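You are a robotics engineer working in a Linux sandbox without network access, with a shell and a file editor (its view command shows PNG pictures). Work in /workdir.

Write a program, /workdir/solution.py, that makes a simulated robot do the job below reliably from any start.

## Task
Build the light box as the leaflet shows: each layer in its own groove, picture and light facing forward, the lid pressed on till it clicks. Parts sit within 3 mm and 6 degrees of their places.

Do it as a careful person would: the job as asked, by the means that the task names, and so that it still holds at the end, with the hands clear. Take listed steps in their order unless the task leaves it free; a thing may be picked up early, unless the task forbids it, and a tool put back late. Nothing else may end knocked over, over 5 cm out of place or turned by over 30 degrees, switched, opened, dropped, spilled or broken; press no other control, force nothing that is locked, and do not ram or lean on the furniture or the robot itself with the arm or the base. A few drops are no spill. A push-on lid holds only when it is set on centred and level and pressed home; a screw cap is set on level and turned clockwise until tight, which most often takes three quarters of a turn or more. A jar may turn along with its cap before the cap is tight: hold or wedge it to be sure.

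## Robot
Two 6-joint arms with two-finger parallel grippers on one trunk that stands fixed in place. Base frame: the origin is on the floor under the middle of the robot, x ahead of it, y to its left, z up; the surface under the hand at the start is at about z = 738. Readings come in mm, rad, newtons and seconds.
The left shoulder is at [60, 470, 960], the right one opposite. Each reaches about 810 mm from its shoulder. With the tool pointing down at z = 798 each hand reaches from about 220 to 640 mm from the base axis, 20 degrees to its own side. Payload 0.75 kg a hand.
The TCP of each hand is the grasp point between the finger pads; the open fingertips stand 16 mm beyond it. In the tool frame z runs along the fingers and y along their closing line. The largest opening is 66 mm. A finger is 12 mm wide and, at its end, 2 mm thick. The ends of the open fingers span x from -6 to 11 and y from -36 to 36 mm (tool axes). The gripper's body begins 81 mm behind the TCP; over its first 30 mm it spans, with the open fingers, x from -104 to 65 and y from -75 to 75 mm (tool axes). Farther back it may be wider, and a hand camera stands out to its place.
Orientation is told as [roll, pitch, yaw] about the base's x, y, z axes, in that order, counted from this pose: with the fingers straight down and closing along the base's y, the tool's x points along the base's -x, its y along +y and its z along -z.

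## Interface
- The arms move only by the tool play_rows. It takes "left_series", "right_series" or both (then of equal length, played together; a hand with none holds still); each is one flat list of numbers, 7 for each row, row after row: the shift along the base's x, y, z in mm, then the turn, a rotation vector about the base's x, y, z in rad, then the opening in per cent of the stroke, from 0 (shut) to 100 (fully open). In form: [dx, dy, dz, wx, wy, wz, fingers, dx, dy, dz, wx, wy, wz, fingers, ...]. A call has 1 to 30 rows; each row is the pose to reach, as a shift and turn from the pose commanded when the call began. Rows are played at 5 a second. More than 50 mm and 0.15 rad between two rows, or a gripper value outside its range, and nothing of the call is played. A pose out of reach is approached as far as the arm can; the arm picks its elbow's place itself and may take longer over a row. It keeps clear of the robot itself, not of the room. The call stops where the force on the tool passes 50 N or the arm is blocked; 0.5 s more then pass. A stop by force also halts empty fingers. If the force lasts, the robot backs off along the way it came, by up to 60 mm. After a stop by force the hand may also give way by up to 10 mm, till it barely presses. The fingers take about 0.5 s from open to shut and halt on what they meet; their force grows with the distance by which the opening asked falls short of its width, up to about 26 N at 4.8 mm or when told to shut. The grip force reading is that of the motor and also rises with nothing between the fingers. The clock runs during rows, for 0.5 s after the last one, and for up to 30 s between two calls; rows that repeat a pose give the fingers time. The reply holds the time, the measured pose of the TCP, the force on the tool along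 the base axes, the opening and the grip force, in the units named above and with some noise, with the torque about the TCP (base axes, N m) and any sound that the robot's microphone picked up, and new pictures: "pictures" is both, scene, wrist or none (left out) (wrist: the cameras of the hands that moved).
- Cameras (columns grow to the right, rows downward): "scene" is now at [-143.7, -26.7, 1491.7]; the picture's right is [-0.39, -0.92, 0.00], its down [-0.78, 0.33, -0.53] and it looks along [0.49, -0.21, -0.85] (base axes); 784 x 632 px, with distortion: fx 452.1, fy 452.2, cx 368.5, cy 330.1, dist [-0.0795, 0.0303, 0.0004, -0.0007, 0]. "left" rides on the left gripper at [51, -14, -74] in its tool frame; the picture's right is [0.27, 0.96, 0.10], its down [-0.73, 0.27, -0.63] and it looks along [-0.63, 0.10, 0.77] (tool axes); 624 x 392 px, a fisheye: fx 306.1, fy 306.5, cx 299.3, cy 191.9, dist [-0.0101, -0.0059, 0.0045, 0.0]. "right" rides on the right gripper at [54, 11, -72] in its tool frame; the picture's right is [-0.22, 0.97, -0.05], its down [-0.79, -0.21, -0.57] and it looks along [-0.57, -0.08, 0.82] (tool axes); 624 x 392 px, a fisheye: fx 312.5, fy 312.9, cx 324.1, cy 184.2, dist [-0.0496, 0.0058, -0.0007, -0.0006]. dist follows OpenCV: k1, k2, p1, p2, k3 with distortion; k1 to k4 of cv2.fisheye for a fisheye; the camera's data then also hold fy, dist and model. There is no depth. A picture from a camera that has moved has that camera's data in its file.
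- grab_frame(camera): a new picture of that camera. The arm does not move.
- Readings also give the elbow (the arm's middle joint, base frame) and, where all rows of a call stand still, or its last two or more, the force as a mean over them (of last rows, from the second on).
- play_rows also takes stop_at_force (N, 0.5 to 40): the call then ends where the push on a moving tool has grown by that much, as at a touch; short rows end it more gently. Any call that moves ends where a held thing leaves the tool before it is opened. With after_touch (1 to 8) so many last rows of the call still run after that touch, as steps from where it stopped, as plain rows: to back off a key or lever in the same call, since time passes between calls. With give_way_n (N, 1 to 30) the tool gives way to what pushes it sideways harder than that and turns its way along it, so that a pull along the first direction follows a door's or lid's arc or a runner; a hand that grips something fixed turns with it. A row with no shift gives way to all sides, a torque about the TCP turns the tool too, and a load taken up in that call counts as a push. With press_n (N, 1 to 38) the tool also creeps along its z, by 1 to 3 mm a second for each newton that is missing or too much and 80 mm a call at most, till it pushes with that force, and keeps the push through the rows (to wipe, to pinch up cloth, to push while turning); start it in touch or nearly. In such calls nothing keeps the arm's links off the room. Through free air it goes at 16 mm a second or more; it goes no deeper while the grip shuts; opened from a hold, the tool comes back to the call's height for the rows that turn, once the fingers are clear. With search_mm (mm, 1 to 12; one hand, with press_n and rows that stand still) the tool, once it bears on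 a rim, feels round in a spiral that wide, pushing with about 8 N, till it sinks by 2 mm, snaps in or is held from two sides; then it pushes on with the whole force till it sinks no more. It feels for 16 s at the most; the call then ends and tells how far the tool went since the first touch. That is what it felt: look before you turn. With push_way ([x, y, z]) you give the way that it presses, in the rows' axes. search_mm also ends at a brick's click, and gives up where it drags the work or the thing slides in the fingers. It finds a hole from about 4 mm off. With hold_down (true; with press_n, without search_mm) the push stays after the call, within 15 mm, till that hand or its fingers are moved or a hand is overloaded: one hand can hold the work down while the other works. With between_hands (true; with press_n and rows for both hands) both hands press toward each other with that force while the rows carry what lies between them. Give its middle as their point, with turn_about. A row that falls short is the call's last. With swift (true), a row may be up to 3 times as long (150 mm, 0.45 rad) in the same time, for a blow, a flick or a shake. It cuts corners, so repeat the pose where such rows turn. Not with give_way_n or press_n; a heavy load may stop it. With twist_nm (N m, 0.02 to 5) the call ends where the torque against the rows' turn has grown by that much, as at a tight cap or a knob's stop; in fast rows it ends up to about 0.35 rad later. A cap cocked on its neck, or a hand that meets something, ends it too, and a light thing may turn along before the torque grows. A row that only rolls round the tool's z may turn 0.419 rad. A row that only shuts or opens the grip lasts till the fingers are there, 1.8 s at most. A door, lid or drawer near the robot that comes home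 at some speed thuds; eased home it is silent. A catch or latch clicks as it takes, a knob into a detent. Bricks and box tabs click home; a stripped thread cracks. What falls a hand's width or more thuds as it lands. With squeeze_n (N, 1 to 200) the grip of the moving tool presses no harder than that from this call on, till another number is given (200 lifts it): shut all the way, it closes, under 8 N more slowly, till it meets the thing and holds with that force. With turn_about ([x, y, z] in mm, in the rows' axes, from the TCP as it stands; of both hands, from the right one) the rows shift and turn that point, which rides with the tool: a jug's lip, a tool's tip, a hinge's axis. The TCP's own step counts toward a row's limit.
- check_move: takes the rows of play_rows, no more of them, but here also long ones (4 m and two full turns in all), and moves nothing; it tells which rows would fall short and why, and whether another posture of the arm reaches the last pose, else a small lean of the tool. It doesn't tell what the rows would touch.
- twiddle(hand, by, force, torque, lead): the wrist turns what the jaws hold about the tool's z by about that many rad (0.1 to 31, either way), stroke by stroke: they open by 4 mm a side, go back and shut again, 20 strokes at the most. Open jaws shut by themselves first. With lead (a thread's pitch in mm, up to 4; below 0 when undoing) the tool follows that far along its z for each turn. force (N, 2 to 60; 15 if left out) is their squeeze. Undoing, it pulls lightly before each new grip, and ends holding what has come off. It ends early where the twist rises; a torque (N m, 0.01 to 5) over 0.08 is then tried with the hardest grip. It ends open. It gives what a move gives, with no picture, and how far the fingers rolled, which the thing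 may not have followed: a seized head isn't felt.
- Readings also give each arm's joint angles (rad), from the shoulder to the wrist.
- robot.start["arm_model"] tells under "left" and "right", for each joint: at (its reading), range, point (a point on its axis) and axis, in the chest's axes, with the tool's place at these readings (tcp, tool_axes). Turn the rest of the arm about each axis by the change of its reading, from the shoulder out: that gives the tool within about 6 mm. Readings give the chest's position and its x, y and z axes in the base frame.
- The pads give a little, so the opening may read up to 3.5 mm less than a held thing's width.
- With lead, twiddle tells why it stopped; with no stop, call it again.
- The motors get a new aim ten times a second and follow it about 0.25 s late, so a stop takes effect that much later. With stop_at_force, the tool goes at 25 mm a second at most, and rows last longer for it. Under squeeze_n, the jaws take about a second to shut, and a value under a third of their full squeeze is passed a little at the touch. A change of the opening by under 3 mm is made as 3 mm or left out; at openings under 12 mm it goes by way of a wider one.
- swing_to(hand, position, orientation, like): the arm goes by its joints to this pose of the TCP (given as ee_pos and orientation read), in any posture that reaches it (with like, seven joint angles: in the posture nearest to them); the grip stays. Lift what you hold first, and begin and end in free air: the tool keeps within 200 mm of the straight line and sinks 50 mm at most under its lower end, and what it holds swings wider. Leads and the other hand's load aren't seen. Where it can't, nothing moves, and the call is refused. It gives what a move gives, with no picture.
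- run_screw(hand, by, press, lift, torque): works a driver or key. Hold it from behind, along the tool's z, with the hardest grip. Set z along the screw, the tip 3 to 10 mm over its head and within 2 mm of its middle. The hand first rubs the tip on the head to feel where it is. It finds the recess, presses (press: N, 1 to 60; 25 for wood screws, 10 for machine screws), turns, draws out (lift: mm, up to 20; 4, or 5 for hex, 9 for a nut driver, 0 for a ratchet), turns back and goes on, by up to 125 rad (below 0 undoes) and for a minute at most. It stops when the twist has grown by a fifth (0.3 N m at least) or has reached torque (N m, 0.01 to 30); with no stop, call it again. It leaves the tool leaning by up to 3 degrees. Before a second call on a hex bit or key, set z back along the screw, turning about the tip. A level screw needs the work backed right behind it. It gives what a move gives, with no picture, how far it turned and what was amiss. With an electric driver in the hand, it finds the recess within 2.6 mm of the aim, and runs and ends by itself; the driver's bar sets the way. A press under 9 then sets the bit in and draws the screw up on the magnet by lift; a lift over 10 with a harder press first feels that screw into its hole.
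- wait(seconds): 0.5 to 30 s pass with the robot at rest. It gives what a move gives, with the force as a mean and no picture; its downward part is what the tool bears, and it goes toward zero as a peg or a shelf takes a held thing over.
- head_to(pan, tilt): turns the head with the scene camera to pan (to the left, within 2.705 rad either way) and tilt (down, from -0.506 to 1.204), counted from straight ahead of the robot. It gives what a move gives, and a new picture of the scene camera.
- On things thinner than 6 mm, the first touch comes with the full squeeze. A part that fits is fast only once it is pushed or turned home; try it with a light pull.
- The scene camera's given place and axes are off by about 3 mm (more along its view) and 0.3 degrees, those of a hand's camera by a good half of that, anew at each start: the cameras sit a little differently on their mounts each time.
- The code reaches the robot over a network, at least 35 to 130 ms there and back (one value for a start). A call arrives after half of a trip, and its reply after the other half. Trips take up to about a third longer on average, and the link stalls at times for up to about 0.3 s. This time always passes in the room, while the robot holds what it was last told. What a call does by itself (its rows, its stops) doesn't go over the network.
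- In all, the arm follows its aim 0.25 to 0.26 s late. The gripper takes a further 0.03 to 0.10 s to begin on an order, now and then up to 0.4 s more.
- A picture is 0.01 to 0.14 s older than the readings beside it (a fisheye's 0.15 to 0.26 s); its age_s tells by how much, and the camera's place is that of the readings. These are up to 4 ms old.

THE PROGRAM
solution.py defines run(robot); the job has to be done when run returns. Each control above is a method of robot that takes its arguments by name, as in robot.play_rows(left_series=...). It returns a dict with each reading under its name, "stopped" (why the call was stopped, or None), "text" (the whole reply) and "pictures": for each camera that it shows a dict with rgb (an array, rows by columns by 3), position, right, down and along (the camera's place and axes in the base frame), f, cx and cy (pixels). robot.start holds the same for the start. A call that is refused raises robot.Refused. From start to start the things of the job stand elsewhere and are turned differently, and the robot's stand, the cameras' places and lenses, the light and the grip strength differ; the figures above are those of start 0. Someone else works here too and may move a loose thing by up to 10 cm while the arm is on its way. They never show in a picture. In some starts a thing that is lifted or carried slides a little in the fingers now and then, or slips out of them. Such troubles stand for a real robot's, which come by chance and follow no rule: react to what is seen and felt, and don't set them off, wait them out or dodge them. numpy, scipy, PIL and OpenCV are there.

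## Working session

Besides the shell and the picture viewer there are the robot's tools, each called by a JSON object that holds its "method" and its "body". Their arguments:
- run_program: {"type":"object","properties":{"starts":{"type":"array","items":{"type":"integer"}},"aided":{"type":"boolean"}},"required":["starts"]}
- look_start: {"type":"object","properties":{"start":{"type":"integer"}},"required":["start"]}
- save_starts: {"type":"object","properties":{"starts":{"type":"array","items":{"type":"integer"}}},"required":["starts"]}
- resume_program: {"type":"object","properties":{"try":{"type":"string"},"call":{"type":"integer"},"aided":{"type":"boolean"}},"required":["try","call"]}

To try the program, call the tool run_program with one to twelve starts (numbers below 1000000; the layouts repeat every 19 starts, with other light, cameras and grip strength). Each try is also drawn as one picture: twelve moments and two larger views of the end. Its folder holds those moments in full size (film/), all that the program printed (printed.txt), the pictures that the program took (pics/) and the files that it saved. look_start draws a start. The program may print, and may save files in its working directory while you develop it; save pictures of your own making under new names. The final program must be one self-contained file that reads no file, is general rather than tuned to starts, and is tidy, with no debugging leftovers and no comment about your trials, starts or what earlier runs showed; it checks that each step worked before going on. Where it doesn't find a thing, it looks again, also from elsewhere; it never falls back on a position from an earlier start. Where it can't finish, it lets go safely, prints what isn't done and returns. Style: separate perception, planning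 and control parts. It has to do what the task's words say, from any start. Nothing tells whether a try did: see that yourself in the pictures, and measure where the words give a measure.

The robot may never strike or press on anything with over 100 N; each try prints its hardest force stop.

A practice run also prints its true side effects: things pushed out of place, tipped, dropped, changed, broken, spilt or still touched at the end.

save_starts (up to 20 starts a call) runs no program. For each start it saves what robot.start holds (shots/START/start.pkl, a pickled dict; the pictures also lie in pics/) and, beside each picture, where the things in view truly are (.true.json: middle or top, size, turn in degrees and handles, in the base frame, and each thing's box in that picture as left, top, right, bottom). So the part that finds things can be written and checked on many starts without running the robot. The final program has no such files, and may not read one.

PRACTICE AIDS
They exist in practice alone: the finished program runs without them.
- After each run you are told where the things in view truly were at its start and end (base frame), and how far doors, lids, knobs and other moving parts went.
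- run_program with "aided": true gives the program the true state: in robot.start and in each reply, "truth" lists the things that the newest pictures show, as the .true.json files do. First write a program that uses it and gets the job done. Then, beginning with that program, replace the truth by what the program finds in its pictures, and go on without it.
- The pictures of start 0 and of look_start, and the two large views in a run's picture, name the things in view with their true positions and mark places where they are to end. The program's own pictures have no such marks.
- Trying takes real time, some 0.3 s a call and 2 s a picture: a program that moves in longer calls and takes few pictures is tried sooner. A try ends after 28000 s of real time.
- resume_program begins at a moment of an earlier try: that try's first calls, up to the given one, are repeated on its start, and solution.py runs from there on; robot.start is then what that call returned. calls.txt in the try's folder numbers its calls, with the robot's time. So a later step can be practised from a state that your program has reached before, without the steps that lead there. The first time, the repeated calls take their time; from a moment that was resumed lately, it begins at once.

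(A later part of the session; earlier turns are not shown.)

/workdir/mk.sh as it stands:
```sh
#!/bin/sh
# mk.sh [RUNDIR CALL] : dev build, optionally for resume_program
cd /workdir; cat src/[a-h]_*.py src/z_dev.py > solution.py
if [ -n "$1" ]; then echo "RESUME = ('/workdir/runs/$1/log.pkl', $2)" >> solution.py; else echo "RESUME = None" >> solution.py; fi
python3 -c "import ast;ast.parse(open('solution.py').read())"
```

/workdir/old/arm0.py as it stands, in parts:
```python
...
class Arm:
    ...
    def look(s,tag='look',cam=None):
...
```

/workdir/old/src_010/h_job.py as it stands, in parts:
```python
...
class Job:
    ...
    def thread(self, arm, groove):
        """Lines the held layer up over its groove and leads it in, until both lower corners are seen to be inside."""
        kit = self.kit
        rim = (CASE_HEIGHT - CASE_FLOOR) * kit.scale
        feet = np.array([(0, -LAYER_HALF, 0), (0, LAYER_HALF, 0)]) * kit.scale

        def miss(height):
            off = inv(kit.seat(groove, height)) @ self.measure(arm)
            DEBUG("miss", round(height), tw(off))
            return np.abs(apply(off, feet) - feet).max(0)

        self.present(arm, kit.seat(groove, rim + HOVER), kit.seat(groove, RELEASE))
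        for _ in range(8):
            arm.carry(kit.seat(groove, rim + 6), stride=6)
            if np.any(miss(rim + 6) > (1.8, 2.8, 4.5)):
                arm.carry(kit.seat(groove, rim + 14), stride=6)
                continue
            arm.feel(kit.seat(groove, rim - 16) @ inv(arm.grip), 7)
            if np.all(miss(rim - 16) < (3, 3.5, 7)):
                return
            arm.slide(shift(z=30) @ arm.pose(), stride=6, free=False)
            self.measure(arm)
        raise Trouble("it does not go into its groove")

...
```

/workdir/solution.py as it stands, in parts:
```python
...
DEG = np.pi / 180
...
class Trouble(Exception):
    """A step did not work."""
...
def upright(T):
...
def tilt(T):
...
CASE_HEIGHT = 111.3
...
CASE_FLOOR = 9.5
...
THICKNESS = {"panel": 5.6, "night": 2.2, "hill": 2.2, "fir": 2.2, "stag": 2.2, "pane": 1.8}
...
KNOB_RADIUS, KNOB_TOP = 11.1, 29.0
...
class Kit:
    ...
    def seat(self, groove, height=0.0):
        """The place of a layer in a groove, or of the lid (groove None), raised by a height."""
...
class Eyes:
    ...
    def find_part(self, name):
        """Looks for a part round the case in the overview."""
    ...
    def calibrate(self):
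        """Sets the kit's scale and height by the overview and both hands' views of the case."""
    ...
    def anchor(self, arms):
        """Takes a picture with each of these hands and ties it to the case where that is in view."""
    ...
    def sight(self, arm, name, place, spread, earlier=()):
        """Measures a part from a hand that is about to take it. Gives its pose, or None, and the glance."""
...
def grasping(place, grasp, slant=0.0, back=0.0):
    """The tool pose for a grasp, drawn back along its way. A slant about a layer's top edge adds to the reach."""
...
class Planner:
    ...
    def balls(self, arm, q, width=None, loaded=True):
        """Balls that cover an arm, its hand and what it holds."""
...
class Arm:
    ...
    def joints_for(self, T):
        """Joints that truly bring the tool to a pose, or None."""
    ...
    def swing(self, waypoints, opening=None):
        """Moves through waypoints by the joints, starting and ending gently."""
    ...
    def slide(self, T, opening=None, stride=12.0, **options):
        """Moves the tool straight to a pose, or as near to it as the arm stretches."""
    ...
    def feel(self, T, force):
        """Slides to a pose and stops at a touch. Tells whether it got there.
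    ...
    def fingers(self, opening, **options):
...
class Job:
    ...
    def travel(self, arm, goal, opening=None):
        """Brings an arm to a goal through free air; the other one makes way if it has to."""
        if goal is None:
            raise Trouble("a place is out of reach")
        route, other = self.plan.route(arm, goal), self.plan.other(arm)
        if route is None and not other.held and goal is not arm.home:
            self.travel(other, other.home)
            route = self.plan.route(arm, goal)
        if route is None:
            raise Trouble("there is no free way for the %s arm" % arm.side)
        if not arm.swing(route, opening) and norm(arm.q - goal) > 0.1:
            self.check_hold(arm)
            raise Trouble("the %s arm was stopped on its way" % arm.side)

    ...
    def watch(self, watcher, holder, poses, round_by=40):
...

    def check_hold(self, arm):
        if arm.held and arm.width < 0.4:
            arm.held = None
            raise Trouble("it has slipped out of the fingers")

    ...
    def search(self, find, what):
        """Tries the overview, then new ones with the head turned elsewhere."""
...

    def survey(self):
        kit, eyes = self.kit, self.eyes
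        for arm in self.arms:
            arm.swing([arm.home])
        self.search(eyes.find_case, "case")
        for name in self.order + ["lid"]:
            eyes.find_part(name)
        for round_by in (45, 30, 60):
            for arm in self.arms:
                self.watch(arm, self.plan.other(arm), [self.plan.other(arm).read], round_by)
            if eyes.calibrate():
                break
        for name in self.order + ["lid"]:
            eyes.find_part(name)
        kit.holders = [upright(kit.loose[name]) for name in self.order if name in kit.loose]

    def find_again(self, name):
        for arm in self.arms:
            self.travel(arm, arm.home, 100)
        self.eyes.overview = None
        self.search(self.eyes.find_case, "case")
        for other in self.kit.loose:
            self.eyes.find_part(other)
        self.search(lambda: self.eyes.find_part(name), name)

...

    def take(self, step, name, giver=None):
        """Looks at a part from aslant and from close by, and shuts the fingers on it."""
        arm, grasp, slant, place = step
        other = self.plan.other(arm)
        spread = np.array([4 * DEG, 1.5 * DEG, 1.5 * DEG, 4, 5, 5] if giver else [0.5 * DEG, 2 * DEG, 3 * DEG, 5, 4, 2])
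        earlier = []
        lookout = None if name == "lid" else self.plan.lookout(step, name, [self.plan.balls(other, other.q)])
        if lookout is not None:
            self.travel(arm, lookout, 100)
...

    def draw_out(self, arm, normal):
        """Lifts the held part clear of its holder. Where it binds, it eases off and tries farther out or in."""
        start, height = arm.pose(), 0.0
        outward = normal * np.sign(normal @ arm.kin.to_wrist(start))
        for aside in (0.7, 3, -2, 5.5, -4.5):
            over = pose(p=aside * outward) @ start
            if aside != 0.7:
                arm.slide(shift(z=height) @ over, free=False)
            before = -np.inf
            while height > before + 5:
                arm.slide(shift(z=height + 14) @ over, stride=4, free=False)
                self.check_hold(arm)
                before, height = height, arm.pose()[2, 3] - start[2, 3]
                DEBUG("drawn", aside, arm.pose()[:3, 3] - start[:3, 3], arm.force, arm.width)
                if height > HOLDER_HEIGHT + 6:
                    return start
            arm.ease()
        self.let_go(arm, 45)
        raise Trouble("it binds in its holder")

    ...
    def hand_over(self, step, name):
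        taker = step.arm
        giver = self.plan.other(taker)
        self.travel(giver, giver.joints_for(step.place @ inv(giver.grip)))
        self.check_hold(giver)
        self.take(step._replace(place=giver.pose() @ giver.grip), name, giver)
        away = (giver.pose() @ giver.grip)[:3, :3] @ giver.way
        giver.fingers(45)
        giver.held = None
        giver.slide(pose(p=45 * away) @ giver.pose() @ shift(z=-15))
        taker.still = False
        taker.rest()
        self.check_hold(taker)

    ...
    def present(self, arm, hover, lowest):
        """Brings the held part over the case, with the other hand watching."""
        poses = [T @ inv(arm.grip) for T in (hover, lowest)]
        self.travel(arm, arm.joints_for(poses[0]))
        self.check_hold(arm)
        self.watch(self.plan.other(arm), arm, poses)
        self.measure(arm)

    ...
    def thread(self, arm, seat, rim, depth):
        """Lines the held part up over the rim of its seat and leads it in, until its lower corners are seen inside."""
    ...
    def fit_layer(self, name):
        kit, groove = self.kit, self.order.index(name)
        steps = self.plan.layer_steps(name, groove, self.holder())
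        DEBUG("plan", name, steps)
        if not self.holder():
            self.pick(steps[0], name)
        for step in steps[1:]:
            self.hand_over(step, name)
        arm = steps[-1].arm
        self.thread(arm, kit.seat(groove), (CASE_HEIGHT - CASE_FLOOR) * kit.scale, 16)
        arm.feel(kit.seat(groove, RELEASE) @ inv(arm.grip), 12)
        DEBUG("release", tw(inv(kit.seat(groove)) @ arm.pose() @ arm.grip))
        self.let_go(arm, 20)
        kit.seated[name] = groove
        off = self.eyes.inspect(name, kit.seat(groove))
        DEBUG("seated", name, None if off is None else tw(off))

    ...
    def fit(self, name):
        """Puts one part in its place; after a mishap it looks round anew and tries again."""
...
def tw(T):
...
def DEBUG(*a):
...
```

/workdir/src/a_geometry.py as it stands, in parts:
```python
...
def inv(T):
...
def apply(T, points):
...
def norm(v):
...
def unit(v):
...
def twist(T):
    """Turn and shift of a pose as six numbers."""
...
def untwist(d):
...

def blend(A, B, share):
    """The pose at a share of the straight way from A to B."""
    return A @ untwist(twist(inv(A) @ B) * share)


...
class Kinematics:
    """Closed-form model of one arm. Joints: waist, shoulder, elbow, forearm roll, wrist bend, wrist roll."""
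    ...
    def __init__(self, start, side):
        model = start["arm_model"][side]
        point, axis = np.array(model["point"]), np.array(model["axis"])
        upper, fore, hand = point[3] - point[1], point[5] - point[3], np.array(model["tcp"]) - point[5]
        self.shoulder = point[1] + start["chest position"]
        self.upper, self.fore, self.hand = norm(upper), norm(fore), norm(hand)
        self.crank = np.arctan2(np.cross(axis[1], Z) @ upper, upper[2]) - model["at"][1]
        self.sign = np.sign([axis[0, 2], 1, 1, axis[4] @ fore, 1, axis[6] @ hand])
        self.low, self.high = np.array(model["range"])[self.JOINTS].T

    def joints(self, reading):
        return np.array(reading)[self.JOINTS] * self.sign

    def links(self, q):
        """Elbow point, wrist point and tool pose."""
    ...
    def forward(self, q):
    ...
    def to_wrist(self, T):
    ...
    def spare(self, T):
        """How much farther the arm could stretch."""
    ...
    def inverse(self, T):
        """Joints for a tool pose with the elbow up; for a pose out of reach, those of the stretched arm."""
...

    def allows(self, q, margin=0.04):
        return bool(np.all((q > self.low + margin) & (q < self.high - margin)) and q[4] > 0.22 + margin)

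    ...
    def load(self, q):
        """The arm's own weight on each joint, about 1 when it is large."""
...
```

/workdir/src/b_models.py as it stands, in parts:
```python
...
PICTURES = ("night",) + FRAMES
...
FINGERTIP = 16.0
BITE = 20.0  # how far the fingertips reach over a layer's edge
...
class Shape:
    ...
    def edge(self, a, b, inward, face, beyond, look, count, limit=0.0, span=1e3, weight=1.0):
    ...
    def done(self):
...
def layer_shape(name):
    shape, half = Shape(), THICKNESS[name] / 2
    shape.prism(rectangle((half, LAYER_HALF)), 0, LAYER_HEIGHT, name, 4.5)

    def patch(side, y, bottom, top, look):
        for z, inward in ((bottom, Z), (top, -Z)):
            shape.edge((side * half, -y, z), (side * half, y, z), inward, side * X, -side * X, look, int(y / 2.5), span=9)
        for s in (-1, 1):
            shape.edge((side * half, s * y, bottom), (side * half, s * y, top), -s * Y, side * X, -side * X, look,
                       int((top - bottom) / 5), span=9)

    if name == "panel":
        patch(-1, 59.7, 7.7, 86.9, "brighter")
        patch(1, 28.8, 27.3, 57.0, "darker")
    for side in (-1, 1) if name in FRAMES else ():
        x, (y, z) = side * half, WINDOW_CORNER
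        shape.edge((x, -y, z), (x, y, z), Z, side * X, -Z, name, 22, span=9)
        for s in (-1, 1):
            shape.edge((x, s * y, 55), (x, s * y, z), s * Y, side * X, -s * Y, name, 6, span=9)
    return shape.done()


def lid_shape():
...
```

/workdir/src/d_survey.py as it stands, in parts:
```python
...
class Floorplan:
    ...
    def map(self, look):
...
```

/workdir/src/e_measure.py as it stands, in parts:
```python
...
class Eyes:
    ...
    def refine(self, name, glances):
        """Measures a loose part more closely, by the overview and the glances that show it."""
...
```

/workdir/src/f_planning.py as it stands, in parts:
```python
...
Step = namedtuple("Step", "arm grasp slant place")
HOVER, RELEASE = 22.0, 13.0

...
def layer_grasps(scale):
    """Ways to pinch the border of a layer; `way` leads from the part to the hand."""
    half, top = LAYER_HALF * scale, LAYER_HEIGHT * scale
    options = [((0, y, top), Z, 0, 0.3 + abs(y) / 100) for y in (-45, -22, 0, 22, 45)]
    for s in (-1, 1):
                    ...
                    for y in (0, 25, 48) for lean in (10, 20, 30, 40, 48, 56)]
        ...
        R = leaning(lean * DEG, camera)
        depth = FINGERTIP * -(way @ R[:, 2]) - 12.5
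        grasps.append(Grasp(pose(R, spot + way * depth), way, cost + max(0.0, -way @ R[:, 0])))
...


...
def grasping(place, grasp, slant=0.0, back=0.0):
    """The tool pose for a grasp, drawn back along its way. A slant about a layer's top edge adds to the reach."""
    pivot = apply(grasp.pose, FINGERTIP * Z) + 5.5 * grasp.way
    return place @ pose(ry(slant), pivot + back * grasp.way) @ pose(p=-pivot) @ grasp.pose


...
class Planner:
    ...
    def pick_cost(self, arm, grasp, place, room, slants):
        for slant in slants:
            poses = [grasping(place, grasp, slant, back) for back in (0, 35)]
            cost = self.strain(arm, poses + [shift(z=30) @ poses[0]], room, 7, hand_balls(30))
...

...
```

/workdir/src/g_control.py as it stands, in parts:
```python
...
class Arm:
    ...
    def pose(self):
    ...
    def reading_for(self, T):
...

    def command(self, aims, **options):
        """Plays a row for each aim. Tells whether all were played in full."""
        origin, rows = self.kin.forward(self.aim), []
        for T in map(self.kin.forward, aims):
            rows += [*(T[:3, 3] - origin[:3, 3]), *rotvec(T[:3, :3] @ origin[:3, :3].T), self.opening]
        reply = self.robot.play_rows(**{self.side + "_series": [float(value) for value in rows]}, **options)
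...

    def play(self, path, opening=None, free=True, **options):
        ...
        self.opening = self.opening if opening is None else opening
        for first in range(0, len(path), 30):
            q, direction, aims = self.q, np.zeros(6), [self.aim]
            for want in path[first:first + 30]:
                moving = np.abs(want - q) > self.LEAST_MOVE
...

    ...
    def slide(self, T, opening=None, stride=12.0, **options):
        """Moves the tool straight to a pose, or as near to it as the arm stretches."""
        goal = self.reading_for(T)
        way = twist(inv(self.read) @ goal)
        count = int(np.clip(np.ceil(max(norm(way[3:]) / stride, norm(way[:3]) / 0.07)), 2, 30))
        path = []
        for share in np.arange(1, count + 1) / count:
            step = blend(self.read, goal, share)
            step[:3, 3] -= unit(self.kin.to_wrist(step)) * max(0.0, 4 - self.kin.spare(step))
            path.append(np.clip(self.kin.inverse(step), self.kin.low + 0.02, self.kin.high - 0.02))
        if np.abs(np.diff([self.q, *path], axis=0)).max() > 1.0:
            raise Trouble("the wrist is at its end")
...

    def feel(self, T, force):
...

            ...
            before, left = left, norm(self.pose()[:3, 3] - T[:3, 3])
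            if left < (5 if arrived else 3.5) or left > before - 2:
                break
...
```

```bash
cd /workdir && cat tmp/replay.py tmp/snap.py tmp/snaplib.py tmp/tg.py tmp/plan.py; ls runs; nproc; free -g
```

```text
"""replay.py RUN [from to]: re-runs the current code on a logged run, draws fits of calls in [from,to]"""
exec(open('/workdir/tmp/dbg.py').read())
_src=open('/workdir/src/z_dev.py').read().split('_NOTES = []')[0];exec(_src)
RUN=glob.glob('/workdir/runs/'+sys.argv[1])[0];L=pickle.load(open(RUN+'/log.pkl','rb'))
lo,hi=(int(sys.argv[2]),int(sys.argv[3])) if len(sys.argv)>3 else (0,10**6)
class Done(BaseException): pass
class Fake:
    class Refused(Exception): pass
    def __init__(s): s.start=L[0][2];s.i=0
    def __getattr__(s,name):
        def call(**kw):
            if name=='wait' and s.i+1<len(L) and L[s.i+1][0]!='wait': return next(l[2] for l in L[s.i::-1] if 'time' in l[2])
            s.i+=1
            while s.i<len(L) and L[s.i][0]=='wait'!=name: s.i+=1
            if s.i>=len(L) or s.i>hi: raise Done()
            if L[s.i][0]!=name or set(kw)&{'left_series','right_series'}!=set(L[s.i][1])&{'left_series','right_series'}: print('DIVERGED at',s.i,name,L[s.i][0]);raise Done()
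            _fix_aim(name,L[s.i][1]);return L[s.i][2]
        return call
F=Fake();IMS=[]
def DEBUG(*a):
    a=[''.join(desc(s) for s in x) if isinstance(x,list) and x and isinstance(x[0],Step) else x for x in a]
    if F.i>=lo: print(f'#{F.i}',*a)
def truth(name):
    for l in L[F.i::-1]:
        for o in l[2].get('truth') or []:
            if o['name']==TN[name]: return o
_solve=Fit.solve
def solve(s,*a,**k):
    t0=time.time();m=_solve(s,*a,**k);who=sys._getframe(1).f_code.co_name
    if F.i>=lo:
        print(f'#{F.i}',who,f'{m.share:.2f} n{m.count:.0f} t{time.time()-t0:.1f}',*[(f.basis@f.x)[:6]/([DEG]*3+[1]*3) for f in s.frames])
        if who!='register' or m.share<.75 or len(sys.argv)>4:
            for sh in s.shots: IMS.append(draw(sh,s.bodies,s.screens,1,f'{F.i} {who} {m.share:.2f}')[-392:,:624] if sh.view.fisheye else draw(sh,s.bodies,s.screens,1)[120:512,80:704])
    return m
Fit.solve=solve
_t=open(RUN+'/solution.py').read().split('\nRESUME = ')
if len(_t)>1: exec(_t[-1].split('\n',1)[1])
if __name__=='__main__':
    try: run(F)
    except Done: pass
    except Exception: print(traceback.format_exc()[-300:])
    if IMS: tile(IMS[-12:],3)
"""snap.py RUN...: replays each run with ITS OWN code and saves the state before each gauge/sight/inspect"""
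import sys,glob,pickle,copy,os
for rn in [r for a in sys.argv[1:] for r in sorted(glob.glob('/workdir/runs/'+a))]:
    if os.path.exists(rn+'/snaps.pkl'): continue
    own=open(rn+'/solution.py').read().split('# ---------------------------------------------------------------- DEV ONLY')[0]
    src=open('/workdir/tmp/replay.py').read().replace("_src=open(","exec(OWN)\n_src=open(",1)
    sys.argv=['x',rn[14:],'100000','100000'];G={'__name__':'x','sys':sys,'OWN':own};exec(src,G)
    S=[]
    def wrap(name):
        f=getattr(G['Eyes'],name)
        def g(s,*a):
            for arm in s.arms:
                if name!='sight' or arm is a[0]: pass
            st=dict(kind=name,i=G['F'].i,kit=copy.deepcopy(s.kit.__dict__),
                arms=[dict({k:copy.deepcopy(v) for k,v in arm.__dict__.items() if k not in('robot','kin','error','lag')},samples=[(q,e,c) for q,_,e,c in arm.error.samples]) for arm in s.arms],
                args=[x.side if isinstance(x,G['Arm']) else x if not isinstance(x,list) else len(x) for x in a])
            S.append(st);r=f(s,*a);st['result']=r[0] if name=='sight' else r;st['end']=G['F'].i;return r
        setattr(G['Eyes'],name,g)
    for n in('gauge','sight','inspect'): wrap(n)
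    try: G['run'](G['F'])
    except BaseException as e: pass
    pickle.dump([s for s in S if 'end' in s],open(rn+'/snaps.pkl','wb'));print(rn[14:],len(S),G['F'].i,len(G['L']))
exec(open('/workdir/tmp/dbg.py').read())
np.set_printoptions(precision=1)
def DEBUG(*a): pass
class Pics:
    class Refused(Exception): pass
    def __init__(s,L,st): s.start=L[0][2];s.part=L[st['i']+1:st['end']+1];s.last=[l[2] for l in L[:st['end']+1] if 'left_orientation' in l[2]][-1]
    def wait(s,**k): return s.last
    def grab_frame(s,camera): return next(l[2] for l in s.part if l[1].get('camera')==camera)
def snaps(pattern,kind):
    for rn in sorted(glob.glob('/workdir/runs/'+pattern)):
        if not glob.glob(rn+'/snaps.pkl'): continue
        L=pickle.load(open(rn+'/log.pkl','rb'))
        for st in pickle.load(open(rn+'/snaps.pkl','rb')):
            if st['kind']!=kind: continue
            def make(st=st):
                j=Job(Pics(L,st));j.kit.__dict__.update(st['kit'])
                for arm,a in zip(j.arms,st['arms']):
                    arm.__dict__.update({k:v for k,v in a.items() if k!='samples'})
                    sm=a['samples'];N=np.diag(arm.error.NOISE**2)
                    arm.error.samples=[(q,arm.error.causes(q),e,c) for q,e,c in sm[:-1]]
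                    if sm: arm.error.learn(sm[-1][0],sm[-1][1],sm[-1][2]-N)
                return j,[j.arms[x=='right'] if isinstance(x,str) and x in('left','right') else x for x in st['args']]
            T={}
            for l in L[:st['end']+1]:
                for o in l[2].get('truth') or []: T[o['name']]=o
            yield rn[14:].replace('_start','_'),st,make,T
exec(open('/workdir/tmp/snaplib.py').read())
E=[]
for rn,st,make,T in snaps(sys.argv[1],'gauge'):
    j,(h,w)=make();t0=time.time()
    try: P=j.eyes.gauge(h,w)
    except Trouble: P=None
    if P is None: print(rn,st['end'],h.held,'NONE');continue
    k=j.kit;C=tpose(T[TN['case']]);o=T[TN[h.held]];mid=Z*(KNOB_TOP if h.held=='lid' else LAYER_HEIGHT)*k.scale/2
    e=apply(inv(k.case)@P,mid)-apply(inv(C),o['centre']);g=h.grip;n=g[:3,0]*np.sign(g[1,0]);off=n@(g[:3,3]-Z*10)
    dt=tilt(P)/DEG-o['tilt'];E.append([*e,dt])
    if len(sys.argv)>2 or norm(e)>2.2 or abs(dt)>1.3: print(rn,st['end'],h.side[0],h.held,'err',e,f'dtilt {dt:.1f}',*(() if h.held=='lid' else ('n',n[[0,2]]/DEG,f'off {off:.1f}')))
print(len(E),np.mean(E,0),np.std(E,0).round(2).tolist())
exec(open('tmp/dbg.py').read())
class R0:
    def __init__(s,i): s.start=pickle.load(open(f'shots/{i}/start.pkl','rb'))
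def desc(st):
    g=st.grasp.pose;lean=np.arctan2(-g[1,2],-g[2,2])/DEG
    return f"{st.arm.side[0].upper()}(y{g[1,3]:.0f} z{g[2,3]:.0f} l{lean:.0f}{'^' if st.grasp.way@g[:3,0]>=0 else 'v'}{' s%.0f'%(st.slant/DEG) if st.slant else ''})"
def truth_job(i):
    j=Job(R0(i));T=shot_truth(i);k=j.kit;k.scale=T['hill layer']['size'][0]/134
    k.case=tpose(T[TN['case']]) if TN['case'] in T else tpose(T['hill layer'])@shift(-77*k.scale,181*k.scale)
    for n in j.order+['lid']: k.loose[n]=tpose(T[TN[n]])
    k.holders=[k.loose[n] for n in j.order];return j
if __name__=='__main__':
  for i in map(int,sys.argv[1:]):
    j=truth_job(i);k=j.kit;out=[];t0=time.time()
    for g,n in enumerate(j.order):
        try: out.append(n[:2]+':'+''.join(desc(s) for s in j.plan.layer_steps(n,g)))
        except Trouble: out.append(n+' FAIL')
        del k.loose[n];k.seated[n]=g
    try: s,seat=j.plan.lid_step();out.append(f'lid {s.arm.side[0]} {tilt(s.grasp.pose@pose(rx(np.pi)))/DEG:.0f}')
    except Trouble: out.append('lid FAIL')
    print(i,*out,round(time.time()-t0))
002_start0
003_start0
003_start7
004_start0
005_start0
006_start0
007_start5
008_start5
009_start5
010_start0
010_start13
010_start16
010_start2
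011_start13
011_start14
011_start18
011_start2
011_start32
011_start8
2
               total        used        free      shared  buff/cache   available
Mem:               3           0           3           0           0           3
Swap:              0           0           0
```

```bash
cd /workdir && python3 - <<'E'
import re
def sub(f,a,b,n=1):
    s=open(f).read(); assert s.count(a)>=1,(f,a); open(f,'w').write(s.replace(a,b) if n==0 else s.replace(a,b,n))
f='src/f_planning.py'
sub(f,"HOVER, RELEASE = 22.0, 13.0","HOVER, RELEASE = 22.0, BITE - 2")
sub(f,"depth = FINGERTIP * -(way @ R[:, 2]) - 12.5","depth = FINGERTIP * -(way @ R[:, 2]) - BITE")
sub(f,"pivot = apply(grasp.pose, FINGERTIP * Z) + 5.5 * grasp.way","pivot = apply(grasp.pose, FINGERTIP * Z) + (BITE - 6.5) * grasp.way")
sub(f,"for back in (0, 35)]","for back in (0, BITE + 18)]")
f='src/a_geometry.py'
sub(f,'''    def allows(self''','''    def nearest(self, T):
        """Joints that come as near to a tool pose as the arm can."""
        within = pose(p=-unit(self.to_wrist(T)) * max(0.0, 4 - self.spare(T))) @ T
        return np.clip(self.inverse(within), self.low + 0.02, self.high - 0.02)

    def allows(self''')
sub(f,'''    def joints(self, reading):
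        return np.array(reading)[self.JOINTS] * self.sign

''','')
sub(f,'''        self.sign = np.sign([axis[0, 2], 1, 1, axis[4] @ fore, 1, axis[6] @ hand])
''','')
f='src/g_control.py'
sub(f,'''        origin, rows = self.kin.forward(self.aim), []
        for T in map(self.kin.forward, aims):
            rows +=''','''        origin = self.kin.forward(self.aim)
        poses, rows = [origin], []
        for T in map(self.kin.forward, aims):
            poses += stages(poses[-1], T, 48, 0.145)
        for T in poses[1:]:
            rows +=''')
sub(f,'''    def command(self''','''    def joints_near(self, T):
        return self.kin.nearest(self.reading_for(T))

    def command(self''')
sub(f,"range(0, len(path), 30)","range(0, len(path), 27)")
sub(f,"path[first:first + 30]","path[first:first + 27]")
sub(f,'''        goal = self.reading_for(T)
        way = twist(inv(self.read) @ goal)
        count = int(np.clip(np.ceil(max(norm(way[3:]) / stride, norm(way[:3]) / 0.07)), 2, 30))
        path = []
        for share in np.arange(1, count + 1) / count:
            step = blend(self.read, goal, share)
            step[:3, 3] -= unit(self.kin.to_wrist(step)) * max(0.0, 4 - self.kin.spare(step))
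            path.append(np.clip(self.kin.inverse(step), self.kin.low + 0.02, self.kin.high - 0.02))
''','''        path = [self.kin.nearest(stage) for stage in stages(self.read, self.reading_for(T), stride, 0.07, 2)]
''')
sub(f,"if left < (5 if arrived else 3.5) or left > before - 2:","if left < 3 or left > before - 2:")
f='src/a_geometry.py'
sub(f,'''def blend(A, B, share):
    """The pose at a share of the straight way from A to B."""
    return A @ untwist(twist(inv(A) @ B) * share)
''','''def stages(A, B, stride, turn, least=1):
    """Poses on the straight way from A to B, no farther apart than a stride and a turn."""
    way = twist(inv(A) @ B)
    count = max(least, int(max(norm(way[3:]) / stride, norm(way[:3]) / turn)) + 1)
    return [A @ untwist(way * (k + 1) / count) for k in range(count)]
''')
E
grep -n "blend(" src/*.py tmp/dbg.py; cat tmp/dbg.py | head -40; cat tmp/tg2.py
```

```text
import pickle,json,glob,time,sys
for _f in sorted(glob.glob('/workdir/src/[a-h]_*.py')): exec(compile(open(_f).read(),_f,'exec'))
np.set_printoptions(precision=2,suppress=True,linewidth=200)
TN={'panel':'light panel','night':'night sky layer','hill':'hill layer','fir':'fir tree layer','stag':'stag layer','pane':'clear pane','lid':'light box lid','case':'light box case'}
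def draw(shot,bodies,screens=(),k=2,label=''):
    im=np.clip(shot.view.colour[...,::-1]*170,0,255).astype(np.uint8);im=cv2.resize(im,None,fx=k,fy=k,interpolation=cv2.INTER_CUBIC)
    for b in bodies:
        t=Trace(shot,b,list(bodies)+list(screens))
        if not len(t.px): continue
        o,m=t.peaks(2,2);hit=(ramp(m,.1,.4)*ramp(np.abs(o),1.3,.7)).max(1)
        for p,h in zip(t.px,hit): cv2.circle(im,tuple(np.round(((p+.5)*k-.5)*16).astype(int)),18,(0,255,0) if h>.5 else (0,0,255),-1,cv2.LINE_AA,4)
    cv2.putText(im,label,(10,20),0,.6,(0,255,255),2)
    return im
def tile(ims,n,name='a'):
    h=max(i.shape[0] for i in ims);w=max(i.shape[1] for i in ims)
    ims=[cv2.copyMakeBorder(i,0,h-i.shape[0],0,w-i.shape[1],0) for i in ims]
    while len(ims)%n: ims.append(ims[0]*0)
    cv2.imwrite(f'/workdir/tmp/{name}.png',np.vstack([np.hstack(ims[j:j+n]) for j in range(0,len(ims),n)]))
def shot_truth(i):
    T={}
    for c in ['left','right','scene']:
        for o in json.load(open(f'/workdir/shots/{i}/pics/000_{c}.true.json'))['things']: T[o['name']]=o
    return T
def tpose(o): return pose(rz((o['yaw']+90)*DEG),[*o['centre'][:2],o['centre'][2]-o['size'][2]/2])
if 'read_pose' not in globals():
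  def read_pose(reply, side):
    return pose(Rotation.from_euler("xyz", reply[side + "_orientation"]).as_matrix() @ FINGERS_DOWN, reply[side + "_ee_pos"])
def tw(T): t=twist(T);return np.r_[t[:3]/DEG,t[3:]]
exec(open('/workdir/tmp/snaplib.py').read())
ims=[];_c=Fit.climb
def climb(s,*a,**k): global LAST;LAST=s;return _c(s,*a,**k)
Fit.climb=climb
for spec in sys.argv[1:]:
  r,e=spec.split(':')
  for rn,st,make,T in snaps(r,'gauge'):
    if st['end']!=int(e): continue
    j,(h,w)=make();P=j.eyes.gauge(h,w)
    for sh in LAST.shots:
        c=sh.view.project(apply(inv(sh.frame.world())@P,(0,0,50))).astype(int)*2
        im=cv2.copyMakeBorder(draw(sh,LAST.bodies[:1],LAST.screens,2),300,300,300,300,0);ims.append(im[c[1]+40:c[1]+560,c[0]+130:c[0]+470])
tile(ims,4)
```

```bash
cd /workdir && time python3 tmp/tg.py '01[01]_*' | tail -30
```

```text
010_0 147 r hill err [-0.6  0.2  0.2] dtilt 1.3 n [-0.8  2. ] off 0.8
010_0 337 r lid err [ 0.8 -0.4 -2.1] dtilt 0.2
010_0 345 r lid err [ 1.6 -0.8 -2.8] dtilt 0.4
010_16 368 r lid err [ 1.1 -1.5 -2.9] dtilt 0.2
010_16 372 r lid err [ 0.8 -1.6 -2. ] dtilt -0.6
010_16 376 r lid err [ 0.8 -1.4 -2.7] dtilt 0.0
010_16 380 r lid err [ 2.1 -1.6 -2.3] dtilt 0.1
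010_16 384 r lid err [ 1.8 -1.  -3.4] dtilt 0.1
011_18 61 l hill err [-0.5  0.2  2.2] dtilt 0.0 n [ 0.2 -0.4] off -0.3
86 [ 0.1 -0.1 -0.6  0.1] [0.65, 0.59, 0.91, 0.4]
real	0m24.789s
user	0m47.276s
sys	0m0.487s
```

```bash
cd /workdir && cp src/b_models.py tmp/b_bak.py && python3 - <<'E'
def sub(f,a,b,n=1):
    s=open(f).read(); assert s.count(a)>=1,(f,a); open(f,'w').write(s.replace(a,b) if n==0 else s.replace(a,b,n))
f='src/b_models.py'
sub(f,'''            shape.edge((x, s * y, 55), (x, s * y, z), s * Y, side * X, -s * Y, name, 6, span=9)
    return shape.done()
''','''            shape.edge((x, s * y, 55), (x, s * y, z), s * Y, side * X, -s * Y, name, 6, span=9)
    shape.done().look[shape.face[:, 0] > 0.5 if name in PICTURES else []] = "pale"
    return shape
''')
E
python3 tmp/tg.py '01[01]_*' | grep -v lid| tail -30
```

```text
011_2 45 r hill err [-0.9  0.5  0.6] dtilt 2.1 n [-0.4  1.3] off -1.4
86 [ 0.1 -0.2 -0.6  0.1] [0.6, 0.57, 0.92, 0.43]
```

```bash
cd /workdir && cat > tmp/ed.py <<'E'
def sub(f,a,b,n=1):
    f='/workdir/src/'+next(x for x in __import__('os').listdir('/workdir/src') if x.startswith(f+'_'))
    s=open(f).read(); assert s.count(a)>=1,(f,a); assert n==0 or s.count(a)==1,('many',f,a); open(f,'w').write(s.replace(a,b))
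def between(f,a,b,new):
    f='/workdir/src/'+next(x for x in __import__('os').listdir('/workdir/src') if x.startswith(f+'_'))
    s=open(f).read(); i=s.index(a); j=s.index(b,i+1) if b else len(s); open(f,'w').write(s[:i]+new+s[j:])
E
python3 - <<'E'
exec(open('/workdir/tmp/ed.py').read())
between('h',"    def survey(self):","    def find_again",'''    def survey(self):
        """Finds the kit from afar, then measures it, and where the hands truly are, from several sides."""
        kit, eyes = self.kit, self.eyes
        for arm in self.arms:
            arm.swing([arm.home])
        self.search(eyes.find_case, "case")
        for name in self.order + ["lid"]:
            eyes.find_part(name)
        glances = []
        for angles in ((45, 45), (70, 20), (20, 70)):
            self.watch_with_both(angles)
            glances += eyes.anchor(self.arms)[1] if glances else eyes.calibrate()
        for name in self.order + ["lid"]:
            if eyes.find_part(name):
                eyes.refine(name, glances)
        kit.holders = [upright(kit.loose[name]) for name in self.order if name in kit.loose]
        DEBUG("survey", len(glances))

''')
sub('h','''    def check_hold(self''','''    def watch_with_both(self, angles):
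        for round_by, arm in sorted(zip(angles, self.arms), key=lambda pair: -pair[0]):
            other = self.plan.other(arm)
            self.watch(arm, other, [other.read], round_by)

    def check_hold(self''')
between('h',"    def take(self","    def draw_out",'''    def sight(self, arm, name, place, spread, giver):
        """Measures a part anew. Gives its place, and the one to aim at: a layer that leans is taken upright."""
        place = self.eyes.sight(arm, name, place, spread)
        if giver:
            giver.grip = inv(giver.pose()) @ place
        else:
            self.kit.loose[name] = place
        return place, upright(place) if not giver and tilt(place) < 6 * DEG else place

    def take(self, step, name, giver=None):
        """Looks at a part from aslant and from close by, and shuts the fingers on it."""
        arm, grasp, slant, place = step
        other, aim = self.plan.other(arm), place
        spread = [4 * DEG, 1.5 * DEG, 1.5 * DEG, 4, 5, 5] if giver else [0.5 * DEG, 1.5 * DEG, 2 * DEG, 4, 4, 1.5]
        lookout = None if name == "lid" else self.plan.lookout(step, name, [self.plan.balls(other, other.q)])
        if lookout is not None:
            self.travel(arm, lookout, 100)
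            place, aim = self.sight(arm, name, place, spread, giver)
            spread = [0.3 * DEG, 0.7 * DEG, 0.7 * DEG, 2, 1, 1]
        self.travel(arm, arm.joints_near(grasping(aim, grasp, slant, BITE + 40)), 100)
        place, aim = self.sight(arm, name, place, spread, giver)
        opening = 70 if name == "lid" else 42 + 60 * abs(slant)
        arm.slide(grasping(aim, grasp, slant, BITE + 12), opening)
        arrived = arm.feel(grasping(aim, grasp, slant), 10)
        for _ in range(3 if arrived and abs(slant) > 10 * DEG else 0):
            place, aim = self.sight(arm, name, place, spread, giver)
            DEBUG("centre", tw(inv(arm.pose()) @ grasping(aim, grasp, slant)))
            if abs((inv(arm.pose()) @ grasping(aim, grasp, slant))[1, 3]) < 1.5:
                break
            arm.slide(grasping(aim, grasp, slant))
        thickness = (2 * KNOB_RADIUS if name == "lid" else THICKNESS[name]) * self.kit.scale
        if arrived:
            arm.fingers(0)
        if not (arrived and max(0.4, thickness - 4) < arm.width < thickness + 3 + 25 * abs(slant)):
            arm.fingers(opening)
            arm.slide(grasping(aim, grasp, slant, BITE + 30))
            raise Trouble("the fingers missed it" if arrived else "the fingers met something")
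        arm.held, arm.way, arm.grip = name, grasp.way, inv(grasp.pose)

''')
sub('h','''        self.travel(giver, giver.joints_for(step.place''','''        self.travel(giver, giver.joints_near(step.place''')
sub('h','''self.travel(arm, arm.joints_for(poses[0]))''','''self.travel(arm, arm.joints_near(poses[0]))''')
sub('h','''        if goal is None:
            raise Trouble("a place is out of reach")
''','')
sub('h','''        self.thread(arm, kit.seat(groove), (CASE_HEIGHT - CASE_FLOOR) * kit.scale, 16)
        arm.feel(kit.seat(groove, RELEASE) @ inv(arm.grip), 12)
''','''        rim = (CASE_HEIGHT - CASE_FLOOR) * kit.scale
        self.thread(arm, kit.seat(groove), rim, 16)
        fingertips = apply(inv(arm.grip), FINGERTIP * Z)[2]
        arm.feel(kit.seat(groove, rim - 1 - fingertips) @ inv(arm.grip), 12)
''')
E
./mk.sh && cat >> solution.py <<'E'
def _build(self):
    self.survey(); self.fit("hill")
Job.build = _build
E
python3 tmp/plan.py 13 2 3
```

```text
13 pa:L(y0 z99 l-30^)R(y-30 z9 l-135^)L(y25 z94 l56^) ni:R(y-25 z99 l-30^)L(y25 z94 l56^) hi:R(y-25 z100 l-20^ s-32)L(y25 z94 l56^) fi:L(y25 z95 l48^) st:L(y25 z95 l48^) pa:L(y48 z94 l56^) lid l 37 1
2 pa:L(y0 z96 l30^) ni:R(y-25 z95 l-40^)L(y25 z96 l30^) hi:R(y-48 z93 l-48^ s-8)L(y0 z96 l30^) fi:L(y0 z96 l30^) st:L(y0 z96 l30^) pa:L(y25 z95 l40^) lid l 15 1
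3 pa:R(y48 z88 l48v s12)L(y-30 z9 l-135^)R(y0 z91 l-30^) ni:R(y0 z91 l-30^) hi:R(y0 z91 l-30^) fi:R(y0 z91 l-30^) st:R(y-25 z86 l-56^) pa:R(y0 z91 l-30^) lid r 15 1
```

{"method": "run_program", "body": {"starts": [13,32,51,2], "aided": true}}

```text
start 13: the program ran to its end; ended at 209 s after 98 calls; force stops 0; side effects: none; picture: runs/012_start13/film.png
truly, at the start (base frame, mm): fir tree layer middle [416.0, 181.0, 806.0], turned -80.0 degrees; light panel middle [620.0, 256.0, 806.0], turned 100.0 degrees; stag layer middle [500.0, 316.0, 806.0], turned -80.0 degrees; hill layer middle [692.0, -157.0, 806.0], turned -80.0 degrees; clear pane middle [479.0, -187.0, 806.0], turned -80.0 degrees; night sky layer middle [605.0, -294.0, 806.0], turned -80.0 degrees; light box lid middle [430.0, -4.0, 768.0], turned 77.0 degrees; light box case middle [580.0, 16.0, 812.0], turned -80.0 degrees; grey project board middle [535.0, 9.0, 758.0], turned -80.0 degrees
truly, at the end (base frame, mm): fir tree layer middle [417.0, 181.0, 806.0], turned -80.0 degrees; light panel middle [620.0, 256.0, 806.0], turned 100.0 degrees; stag layer middle [500.0, 316.0, 806.0], turned -80.0 degrees; hill layer middle [584.0, 18.0, 816.0], turned -80.0 degrees; clear pane middle [479.0, -187.0, 806.0], turned -80.0 degrees; night sky layer middle [605.0, -293.0, 806.0], turned -80.0 degrees; light box lid middle [430.0, -4.0, 768.0], turned 77.0 degrees; light box case middle [580.0, 17.0, 812.0], turned -80.0 degrees; grey project board middle [535.0, 9.0, 758.0], turned -80.0 degrees; light box leaflet middle [893.0, -60.0, 871.0], turned -80.0 degrees; blue t-shirt middle [805.0, 348.0, 776.0], its own corners (two of the hem, then the upper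 outer ends) [[728.0, 330.0, 746.0], [797.0, 351.0, 746.0], [870.0, 259.0, 745.0], [738.0, 415.0, 745.0]], the middle of its top edge [891.0, 340.0, 749.0], 21% lying open
calls 99 pics 20 real 215 cpu 13

start 32: the program ran to its end; ended at 87 s after 31 calls; force stops 0; side effects: none; picture: runs/012_start32/film.png
truly, at the start (base frame, mm): fir tree layer middle [417.0, 181.0, 806.0], turned -80.0 degrees; light panel middle [620.0, 256.0, 806.0], turned 100.0 degrees; stag layer middle [500.0, 316.0, 806.0], turned -80.0 degrees; hill layer middle [692.0, -157.0, 806.0], turned -80.0 degrees; clear pane middle [479.0, -187.0, 806.0], turned -80.0 degrees; night sky layer middle [605.0, -294.0, 806.0], turned -80.0 degrees; light box lid middle [430.0, -4.0, 768.0], turned 77.0 degrees; light box case middle [580.0, 16.0, 812.0], turned -80.0 degrees
truly, at the end (base frame, mm): fir tree layer middle [417.0, 181.0, 806.0], turned -80.0 degrees; light panel middle [620.0, 256.0, 806.0], turned 100.0 degrees; stag layer middle [500.0, 316.0, 806.0], turned -80.0 degrees; hill layer middle [692.0, -157.0, 806.0], turned -80.0 degrees; clear pane middle [479.0, -187.0, 806.0], turned -80.0 degrees; night sky layer middle [605.0, -294.0, 806.0], turned -80.0 degrees; light box lid middle [430.0, -4.0, 768.0], turned 77.0 degrees; light box case middle [580.0, 16.0, 812.0], turned -80.0 degrees; grey project board middle [535.0, 9.0, 758.0], turned -80.0 degrees; light box leaflet middle [893.0, -60.0, 871.0], turned -80.0 degrees
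ine 1806, in _build
    self.survey(); self.fit("hill")
    ~~~~~~~~~~~^^
  File "solution.py", line 1542, in survey
    self.watch_with_both(angles)
    ~~~~~~~~~~~~~~~~~~~~^^^^^^^^
  File "solution.py", line 1513, in watch_with_both
    self.watch(arm, other, [other.read], round_by)
    ~~~~~~~~~~^^^^^^^^^^^^^^^^^^^^^^^^^^^^^^^^^^^^
  File "solution.py", line 1508, in watch
    self.travel(watcher, self.plan.watchpost(watcher, others, round_by), 100)
    ~~~~~~~~~~~^^^^^^^^^^^^^^^^^^^^^^^^^^^^^^^^^^^^^^^^^^^^^^^^^^^^^^^^^^^^^^
  File "solution.py", line 1498, in travel
    raise Trouble("the %s arm was stopped on its way" % arm.side)
<run_path>.Trouble: the left arm was stopped on its way

calls 32 pics 5 real 70 cpu 6

start 51: the program ran to its end; ended at 207 s after 99 calls; force stops 0; side effects: none; picture: runs/012_start51/film.png
truly, at the start (base frame, mm): fir tree layer middle [416.0, 181.0, 806.0], turned -80.0 degrees; light panel middle [620.0, 256.0, 806.0], turned 100.0 degrees; stag layer middle [500.0, 316.0, 806.0], turned -80.0 degrees; hill layer middle [692.0, -157.0, 806.0], turned -80.0 degrees; clear pane middle [478.0, -187.0, 806.0], turned -80.0 degrees; night sky layer middle [605.0, -293.0, 806.0], turned -80.0 degrees; light box lid middle [430.0, -4.0, 768.0], turned 77.0 degrees; light box case middle [580.0, 16.0, 812.0], turned -80.0 degrees; grey project board middle [535.0, 9.0, 758.0], turned -80.0 degrees
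truly, at the end (base frame, mm): fir tree layer middle [416.0, 181.0, 806.0], turned -80.0 degrees; light panel middle [620.0, 256.0, 806.0], turned 100.0 degrees; stag layer middle [500.0, 316.0, 806.0], turned -80.0 degrees; hill layer middle [584.0, 17.0, 816.0], turned -80.0 degrees; clear pane middle [478.0, -187.0, 806.0], turned -80.0 degrees; night sky layer middle [605.0, -293.0, 806.0], turned -80.0 degrees; light box lid middle [430.0, -4.0, 768.0], turned 77.0 degrees; light box case middle [580.0, 16.0, 812.0], turned -80.0 degrees; grey project board middle [535.0, 9.0, 758.0], turned -80.0 degrees; light box leaflet middle [893.0, -60.0, 871.0], turned -80.0 degrees; blue t-shirt middle [805.0, 348.0, 776.0], its own corners (two of the hem, then the upper outer ends) [[728.0, 330.0, 746.0], [797.0, 351.0, 746.0], [870.0, 260.0, 745.0], [738.0, 415.0, 745.0]], the middle of its top edge [891.0, 340.0, 749.0], 21% lying open
calls 100 pics 20 real 207 cpu 13

start 2: the program ran to its end; ended at 68 s after 25 calls; force stops 0; side effects: none; picture: runs/012_start2/film.png
truly, at the start (base frame, mm): fir tree layer middle [317.0, 219.0, 798.0], turned -78.0 degrees; light panel middle [515.0, 302.0, 798.0], turned 102.0 degrees; stag layer middle [391.0, 355.0, 798.0], turned -78.0 degrees; hill layer middle [601.0, -99.0, 798.0], turned -77.0 degrees; clear pane middle [409.0, -134.0, 798.0], turned -80.0 degrees; night sky layer middle [521.0, -237.0, 798.0], turned -78.0 degrees; light box lid middle [353.0, 49.0, 761.0], turned 112.0 degrees; light box case middle [487.0, 66.0, 804.0], turned -78.0 degrees; grey project board middle [444.0, 57.0, 751.0], turned -78.0 degrees; light box leaflet middle [777.0, -48.0, 872.0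], turned -75.0 degrees
truly, at the end (base frame, mm): fir tree layer middle [317.0, 219.0, 798.0], turned -78.0 degrees; light panel middle [515.0, 302.0, 798.0], turned 102.0 degrees; stag layer middle [391.0, 355.0, 798.0], turned -78.0 degrees; hill layer middle [601.0, -99.0, 798.0], turned -77.0 degrees; clear pane middle [409.0, -134.0, 798.0], turned -80.0 degrees; night sky layer middle [521.0, -237.0, 798.0], turned -78.0 degrees; light box lid middle [353.0, 49.0, 761.0], turned 112.0 degrees; light box case middle [487.0, 66.0, 804.0], turned -78.0 degrees; grey project board middle [444.0, 57.0, 751.0], turned -78.0 degrees; blue t-shirt middle [698.0, 408.0, 770.0], its own corners (two of the hem, then the upper outer ends) [[622.0, 387.0, 739.0], [690.0, 411.0, 739.0], [767.0, 323.0, 739.0], [628.0, 472.0, 739.0]], the middle of its top edge [784.0, 404.0, 743.0], 21% lying open
ne 1806, in _build
    self.survey(); self.fit("hill")
    ~~~~~~~~~~~^^
  File "solution.py", line 1542, in survey
    self.watch_with_both(angles)
    ~~~~~~~~~~~~~~~~~~~~^^^^^^^^
  File "solution.py", line 1513, in watch_with_both
    self.watch(arm, other, [other.read], round_by)
    ~~~~~~~~~~^^^^^^^^^^^^^^^^^^^^^^^^^^^^^^^^^^^^
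  File "solution.py", line 1508, in watch
    self.travel(watcher, self.plan.watchpost(watcher, others, round_by), 100)
    ~~~~~~~~~~~^^^^^^^^^^^^^^^^^^^^^^^^^^^^^^^^^^^^^^^^^^^^^^^^^^^^^^^^^^^^^^
  File "solution.py", line 1498, in travel
    raise Trouble("the %s arm was stopped on its way" % arm.side)
<run_path>.Trouble: the right arm was stopped on its way

calls 26 pics 5 real 54 cpu 6
```

```bash
cd /workdir && for r in 32 2 13 51; do echo == $r; cut -c1-260 runs/012_start$r/notes.txt; done; python3 - <<'E'
exec(open('tmp/dbg.py').read())
for r,side in ((32,'left'),(2,'right')):
    L=pickle.load(open(f'runs/012_start{r}/log.pkl','rb'));k=Kinematics(L[0][2],side)
    print(L[-1][2]['text'][:900])
    for l in L:
        if side+'_series' in l[1]: print(len(l[1][side+'_series'])//7,l[2][side+'_ee_pos'],l[2][side+'_joint angles'])
    print(k.low,k.high)
E
```

```text
== 32
#31 play_rows left hand out of reach, approached as far as the arm can: row 3 (row 3: the arm would meet the robot's body; short by 12.0 mm and 0.122 rad)
== 2
#25 play_rows right hand out of reach, approached as far as the arm can: row 2 (row 2: the arm would meet the robot's body; short by 4.0 mm and 0.052 rad)
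== 13
#35 survey 6
#35 plan hill R(y-48 z100 l-20^ s-32)L(y25 z94 l56^)
#47 centre [ 0.3 -0.4  0.  -1.3 -1.5 -0.3]
#49 drawn 0.7 [-3.  -0.1  3.8] [-12.8  -4.6  -9.3] 2.0
#52 drawn 3 [ 0.1  1.6 11.6] [-7.5 -1.4 -8.4] 2.0
#53 drawn 3 [-0.4  1.6 17. ] [-2.8 -0.3 -8.8] 2.0
#54 drawn 3 [ 3.1  0.6 32.7] [-2.5 -1.2 -6.9] 1.7
#87 miss 112 [ 0.4 -0.5  0.1  0.2  1.2  1.3]
#91 miss 90 [ 0.  -0.3 -0.   0.2  0.4  1.1]
#92 release [-0.1 -0.  -0.2 -1.5  0.7 19.8]
#98 seated hill [ 0.1  0.1  0.1 -0.7  0.9  0.5]
== 51
#35 survey 6
#35 plan hill R(y-48 z100 l-20^ s-32)L(y25 z94 l56^)
#46 play_rows stopped in row 2 (right hand): the force on the tool changed by as much as was asked; the commanded pose now lies on the row's line, as far along as the tool got
#48 centre [ 0.1 -0.3 -0.2  0.5 -0.8 -2. ]
#50 drawn 0.7 [-3.2 -0.   6.4] [ 3.7  0.9 -8. ] 2.2
#51 drawn 0.7 [-4.4 -0.3 11.9] [12.4  4.5 -7.4] 2.0
#52 drawn 0.7 [-0.7 -0.3 27.8] [-7.4 -2.2 -6.6] 2.0
#86 miss 113 [-0.2  0.4  0.3  0.7  1.8  3.5]
#89 play_rows stopped in row 2 (left hand): the force on the tool changed by as much as was asked; the commanded pose now lies on the row's line, as far along as the tool got
#92 miss 91 [-0.1 -0.1  0.   0.   0.2  1.9]
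#93 release [ 0.1 -0.1  0.  -0.6  0.4 17.1]
#99 seated hill [ 0.1  0.1  0.  -0.7  0.5  0.3]
time: 86.6
left_ee_pos: [206.0, 162.9, 833.2]
left_orientation: [-0.553, 0.297, -1.012]
left_wrist_force: [-6.3, 7.7, 5.7]
left_wrist_torque: [-0.22, -0.09, 0.28]
left_grip_width: 65.9
left_grasp_force: 0.2
left_joint angles: [0.843, 0.435, 0.0, 1.92, 0.531, 1.227, -0.38]
left_elbow: [180.1, 334.8, 1207.0]
left hand out of reach, approached as far as the arm can: row 3 (row 3: the arm would meet the robot's body; short by 12.0 mm and 0.122 rad)
right_ee_pos: [584.6, -184.2, 966.1]
right_orientation: [0.817, 1.497, -0.981]
right_wrist_force: [-14.6, -2.3, 4.2]
right_wrist_torque: [-0.29, 0.03, -0.19]
right_grip_width: 65.9
right_grasp_force: 0.1
right_joint angles: [0.188, 0.716, 0.0, 1.463, 1.777, 1.203, 0.881]
right_elbow: [296.8, -425.2, 1147.2]
left joints allow a turn about the tool's z of: [0.698, -1.222]
chest position: [-0.1, 0.0, 960.1]
chest axes: [[1.0, 0.0, 0.0], [0.0, 1.0, 0.
18 [281.5, 587.5, 1048.7] [-0.485, -0.354, 0.0, 1.97, -0.003, 1.531, -0.487]
27 [517.4, 397.7, 1032.9] [0.518, 0.182, 0.0, 2.203, -2.061, 1.192, -0.305]
11 [439.2, 141.2, 954.4] [0.848, 0.363, 0.0, 2.267, -2.752, 1.075, -0.253]
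27 [267.5, 388.2, 804.8] [0.632, 0.295, 0.0, 2.288, -0.332, 1.058, -0.091]
27 [412.6, 169.8, 964.8] [0.403, 0.243, 0.0, 2.3, 2.22, 1.042, 0.075]
5 [470.4, 212.5, 993.4] [0.367, 0.234, 0.0, 2.299, 2.571, 1.047, 0.105]
27 [206.2, 150.8, 840.4] [0.808, 0.426, 0.0, 1.941, 0.658, 1.211, -0.337]
27 [206.0, 162.9, 833.2] [0.843, 0.435, 0.0, 1.92, 0.531, 1.227, -0.38]
[-3.05 -1.82  0.03 -3.05 -1.83 -3.05] [3.05 1.22 3.11 3.05 2.2  3.05]
time: 67.8
left_ee_pos: [367.2, 276.2, 983.5]
left_orientation: [-0.511, 1.489, 1.871]
left_wrist_force: [3.1, -2.1, 2.4]
left_wrist_torque: [-0.11, -0.1, 0.06]
left_grip_width: 66.0
left_grasp_force: 0.2
left_joint angles: [0.337, -0.084, 0.0, 2.747, 2.658, 1.068, 0.175]
left_elbow: [91.9, 459.1, 1264.1]
right_ee_pos: [212.0, -265.2, 800.2]
right_orientation: [0.098, 0.557, 0.794]
right_wrist_force: [7.6, 9.9, -7.0]
right_wrist_torque: [-0.17, 0.18, 0.09]
right_grip_width: 66.0
right_grasp_force: 0.0
right_joint angles: [0.838, 0.426, 0.0, 2.072, 0.129, 1.201, -0.01]
right_elbow: [178.8, -338.1, 1209.0]
right hand out of reach, approached as far as the arm can: row 2 (row 2: the arm would meet the robot's body; short by 4.0 mm and 0.052 rad)
right joints allow a turn about the tool's z of: [1.571, 0.0]
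chest position: [0.0, 0.0, 960.2]
chest axes: [[1.0, 0.0, 0.0], [0.0, 1.0, 0.0], [0.0
24 [280.8, -587.3, 1046.4] [-0.485, -0.358, 0.0, 1.981, -0.003, 1.52, -0.485]
27 [500.6, -380.5, 1040.4] [0.59, 0.164, 0.0, 2.222, -2.021, 1.26, -0.276]
13 [368.5, -87.3, 958.2] [1.012, 0.36, 0.0, 2.313, -2.813, 1.152, -0.206]
8 [325.3, -49.6, 950.7] [1.36, 0.471, 0.0, 2.051, -2.014, 1.246, -0.569]
27 [222.6, -276.8, 798.2] [0.866, 0.429, 0.0, 2.07, 0.009, 1.203, -0.044]
27 [212.0, -265.2, 800.2] [0.838, 0.426, 0.0, 2.072, 0.129, 1.201, -0.01]
[-3.05 -1.82  0.03 -3.05 -1.83 -3.05] [3.05 1.22 3.11 3.05 2.2  3.05]
```

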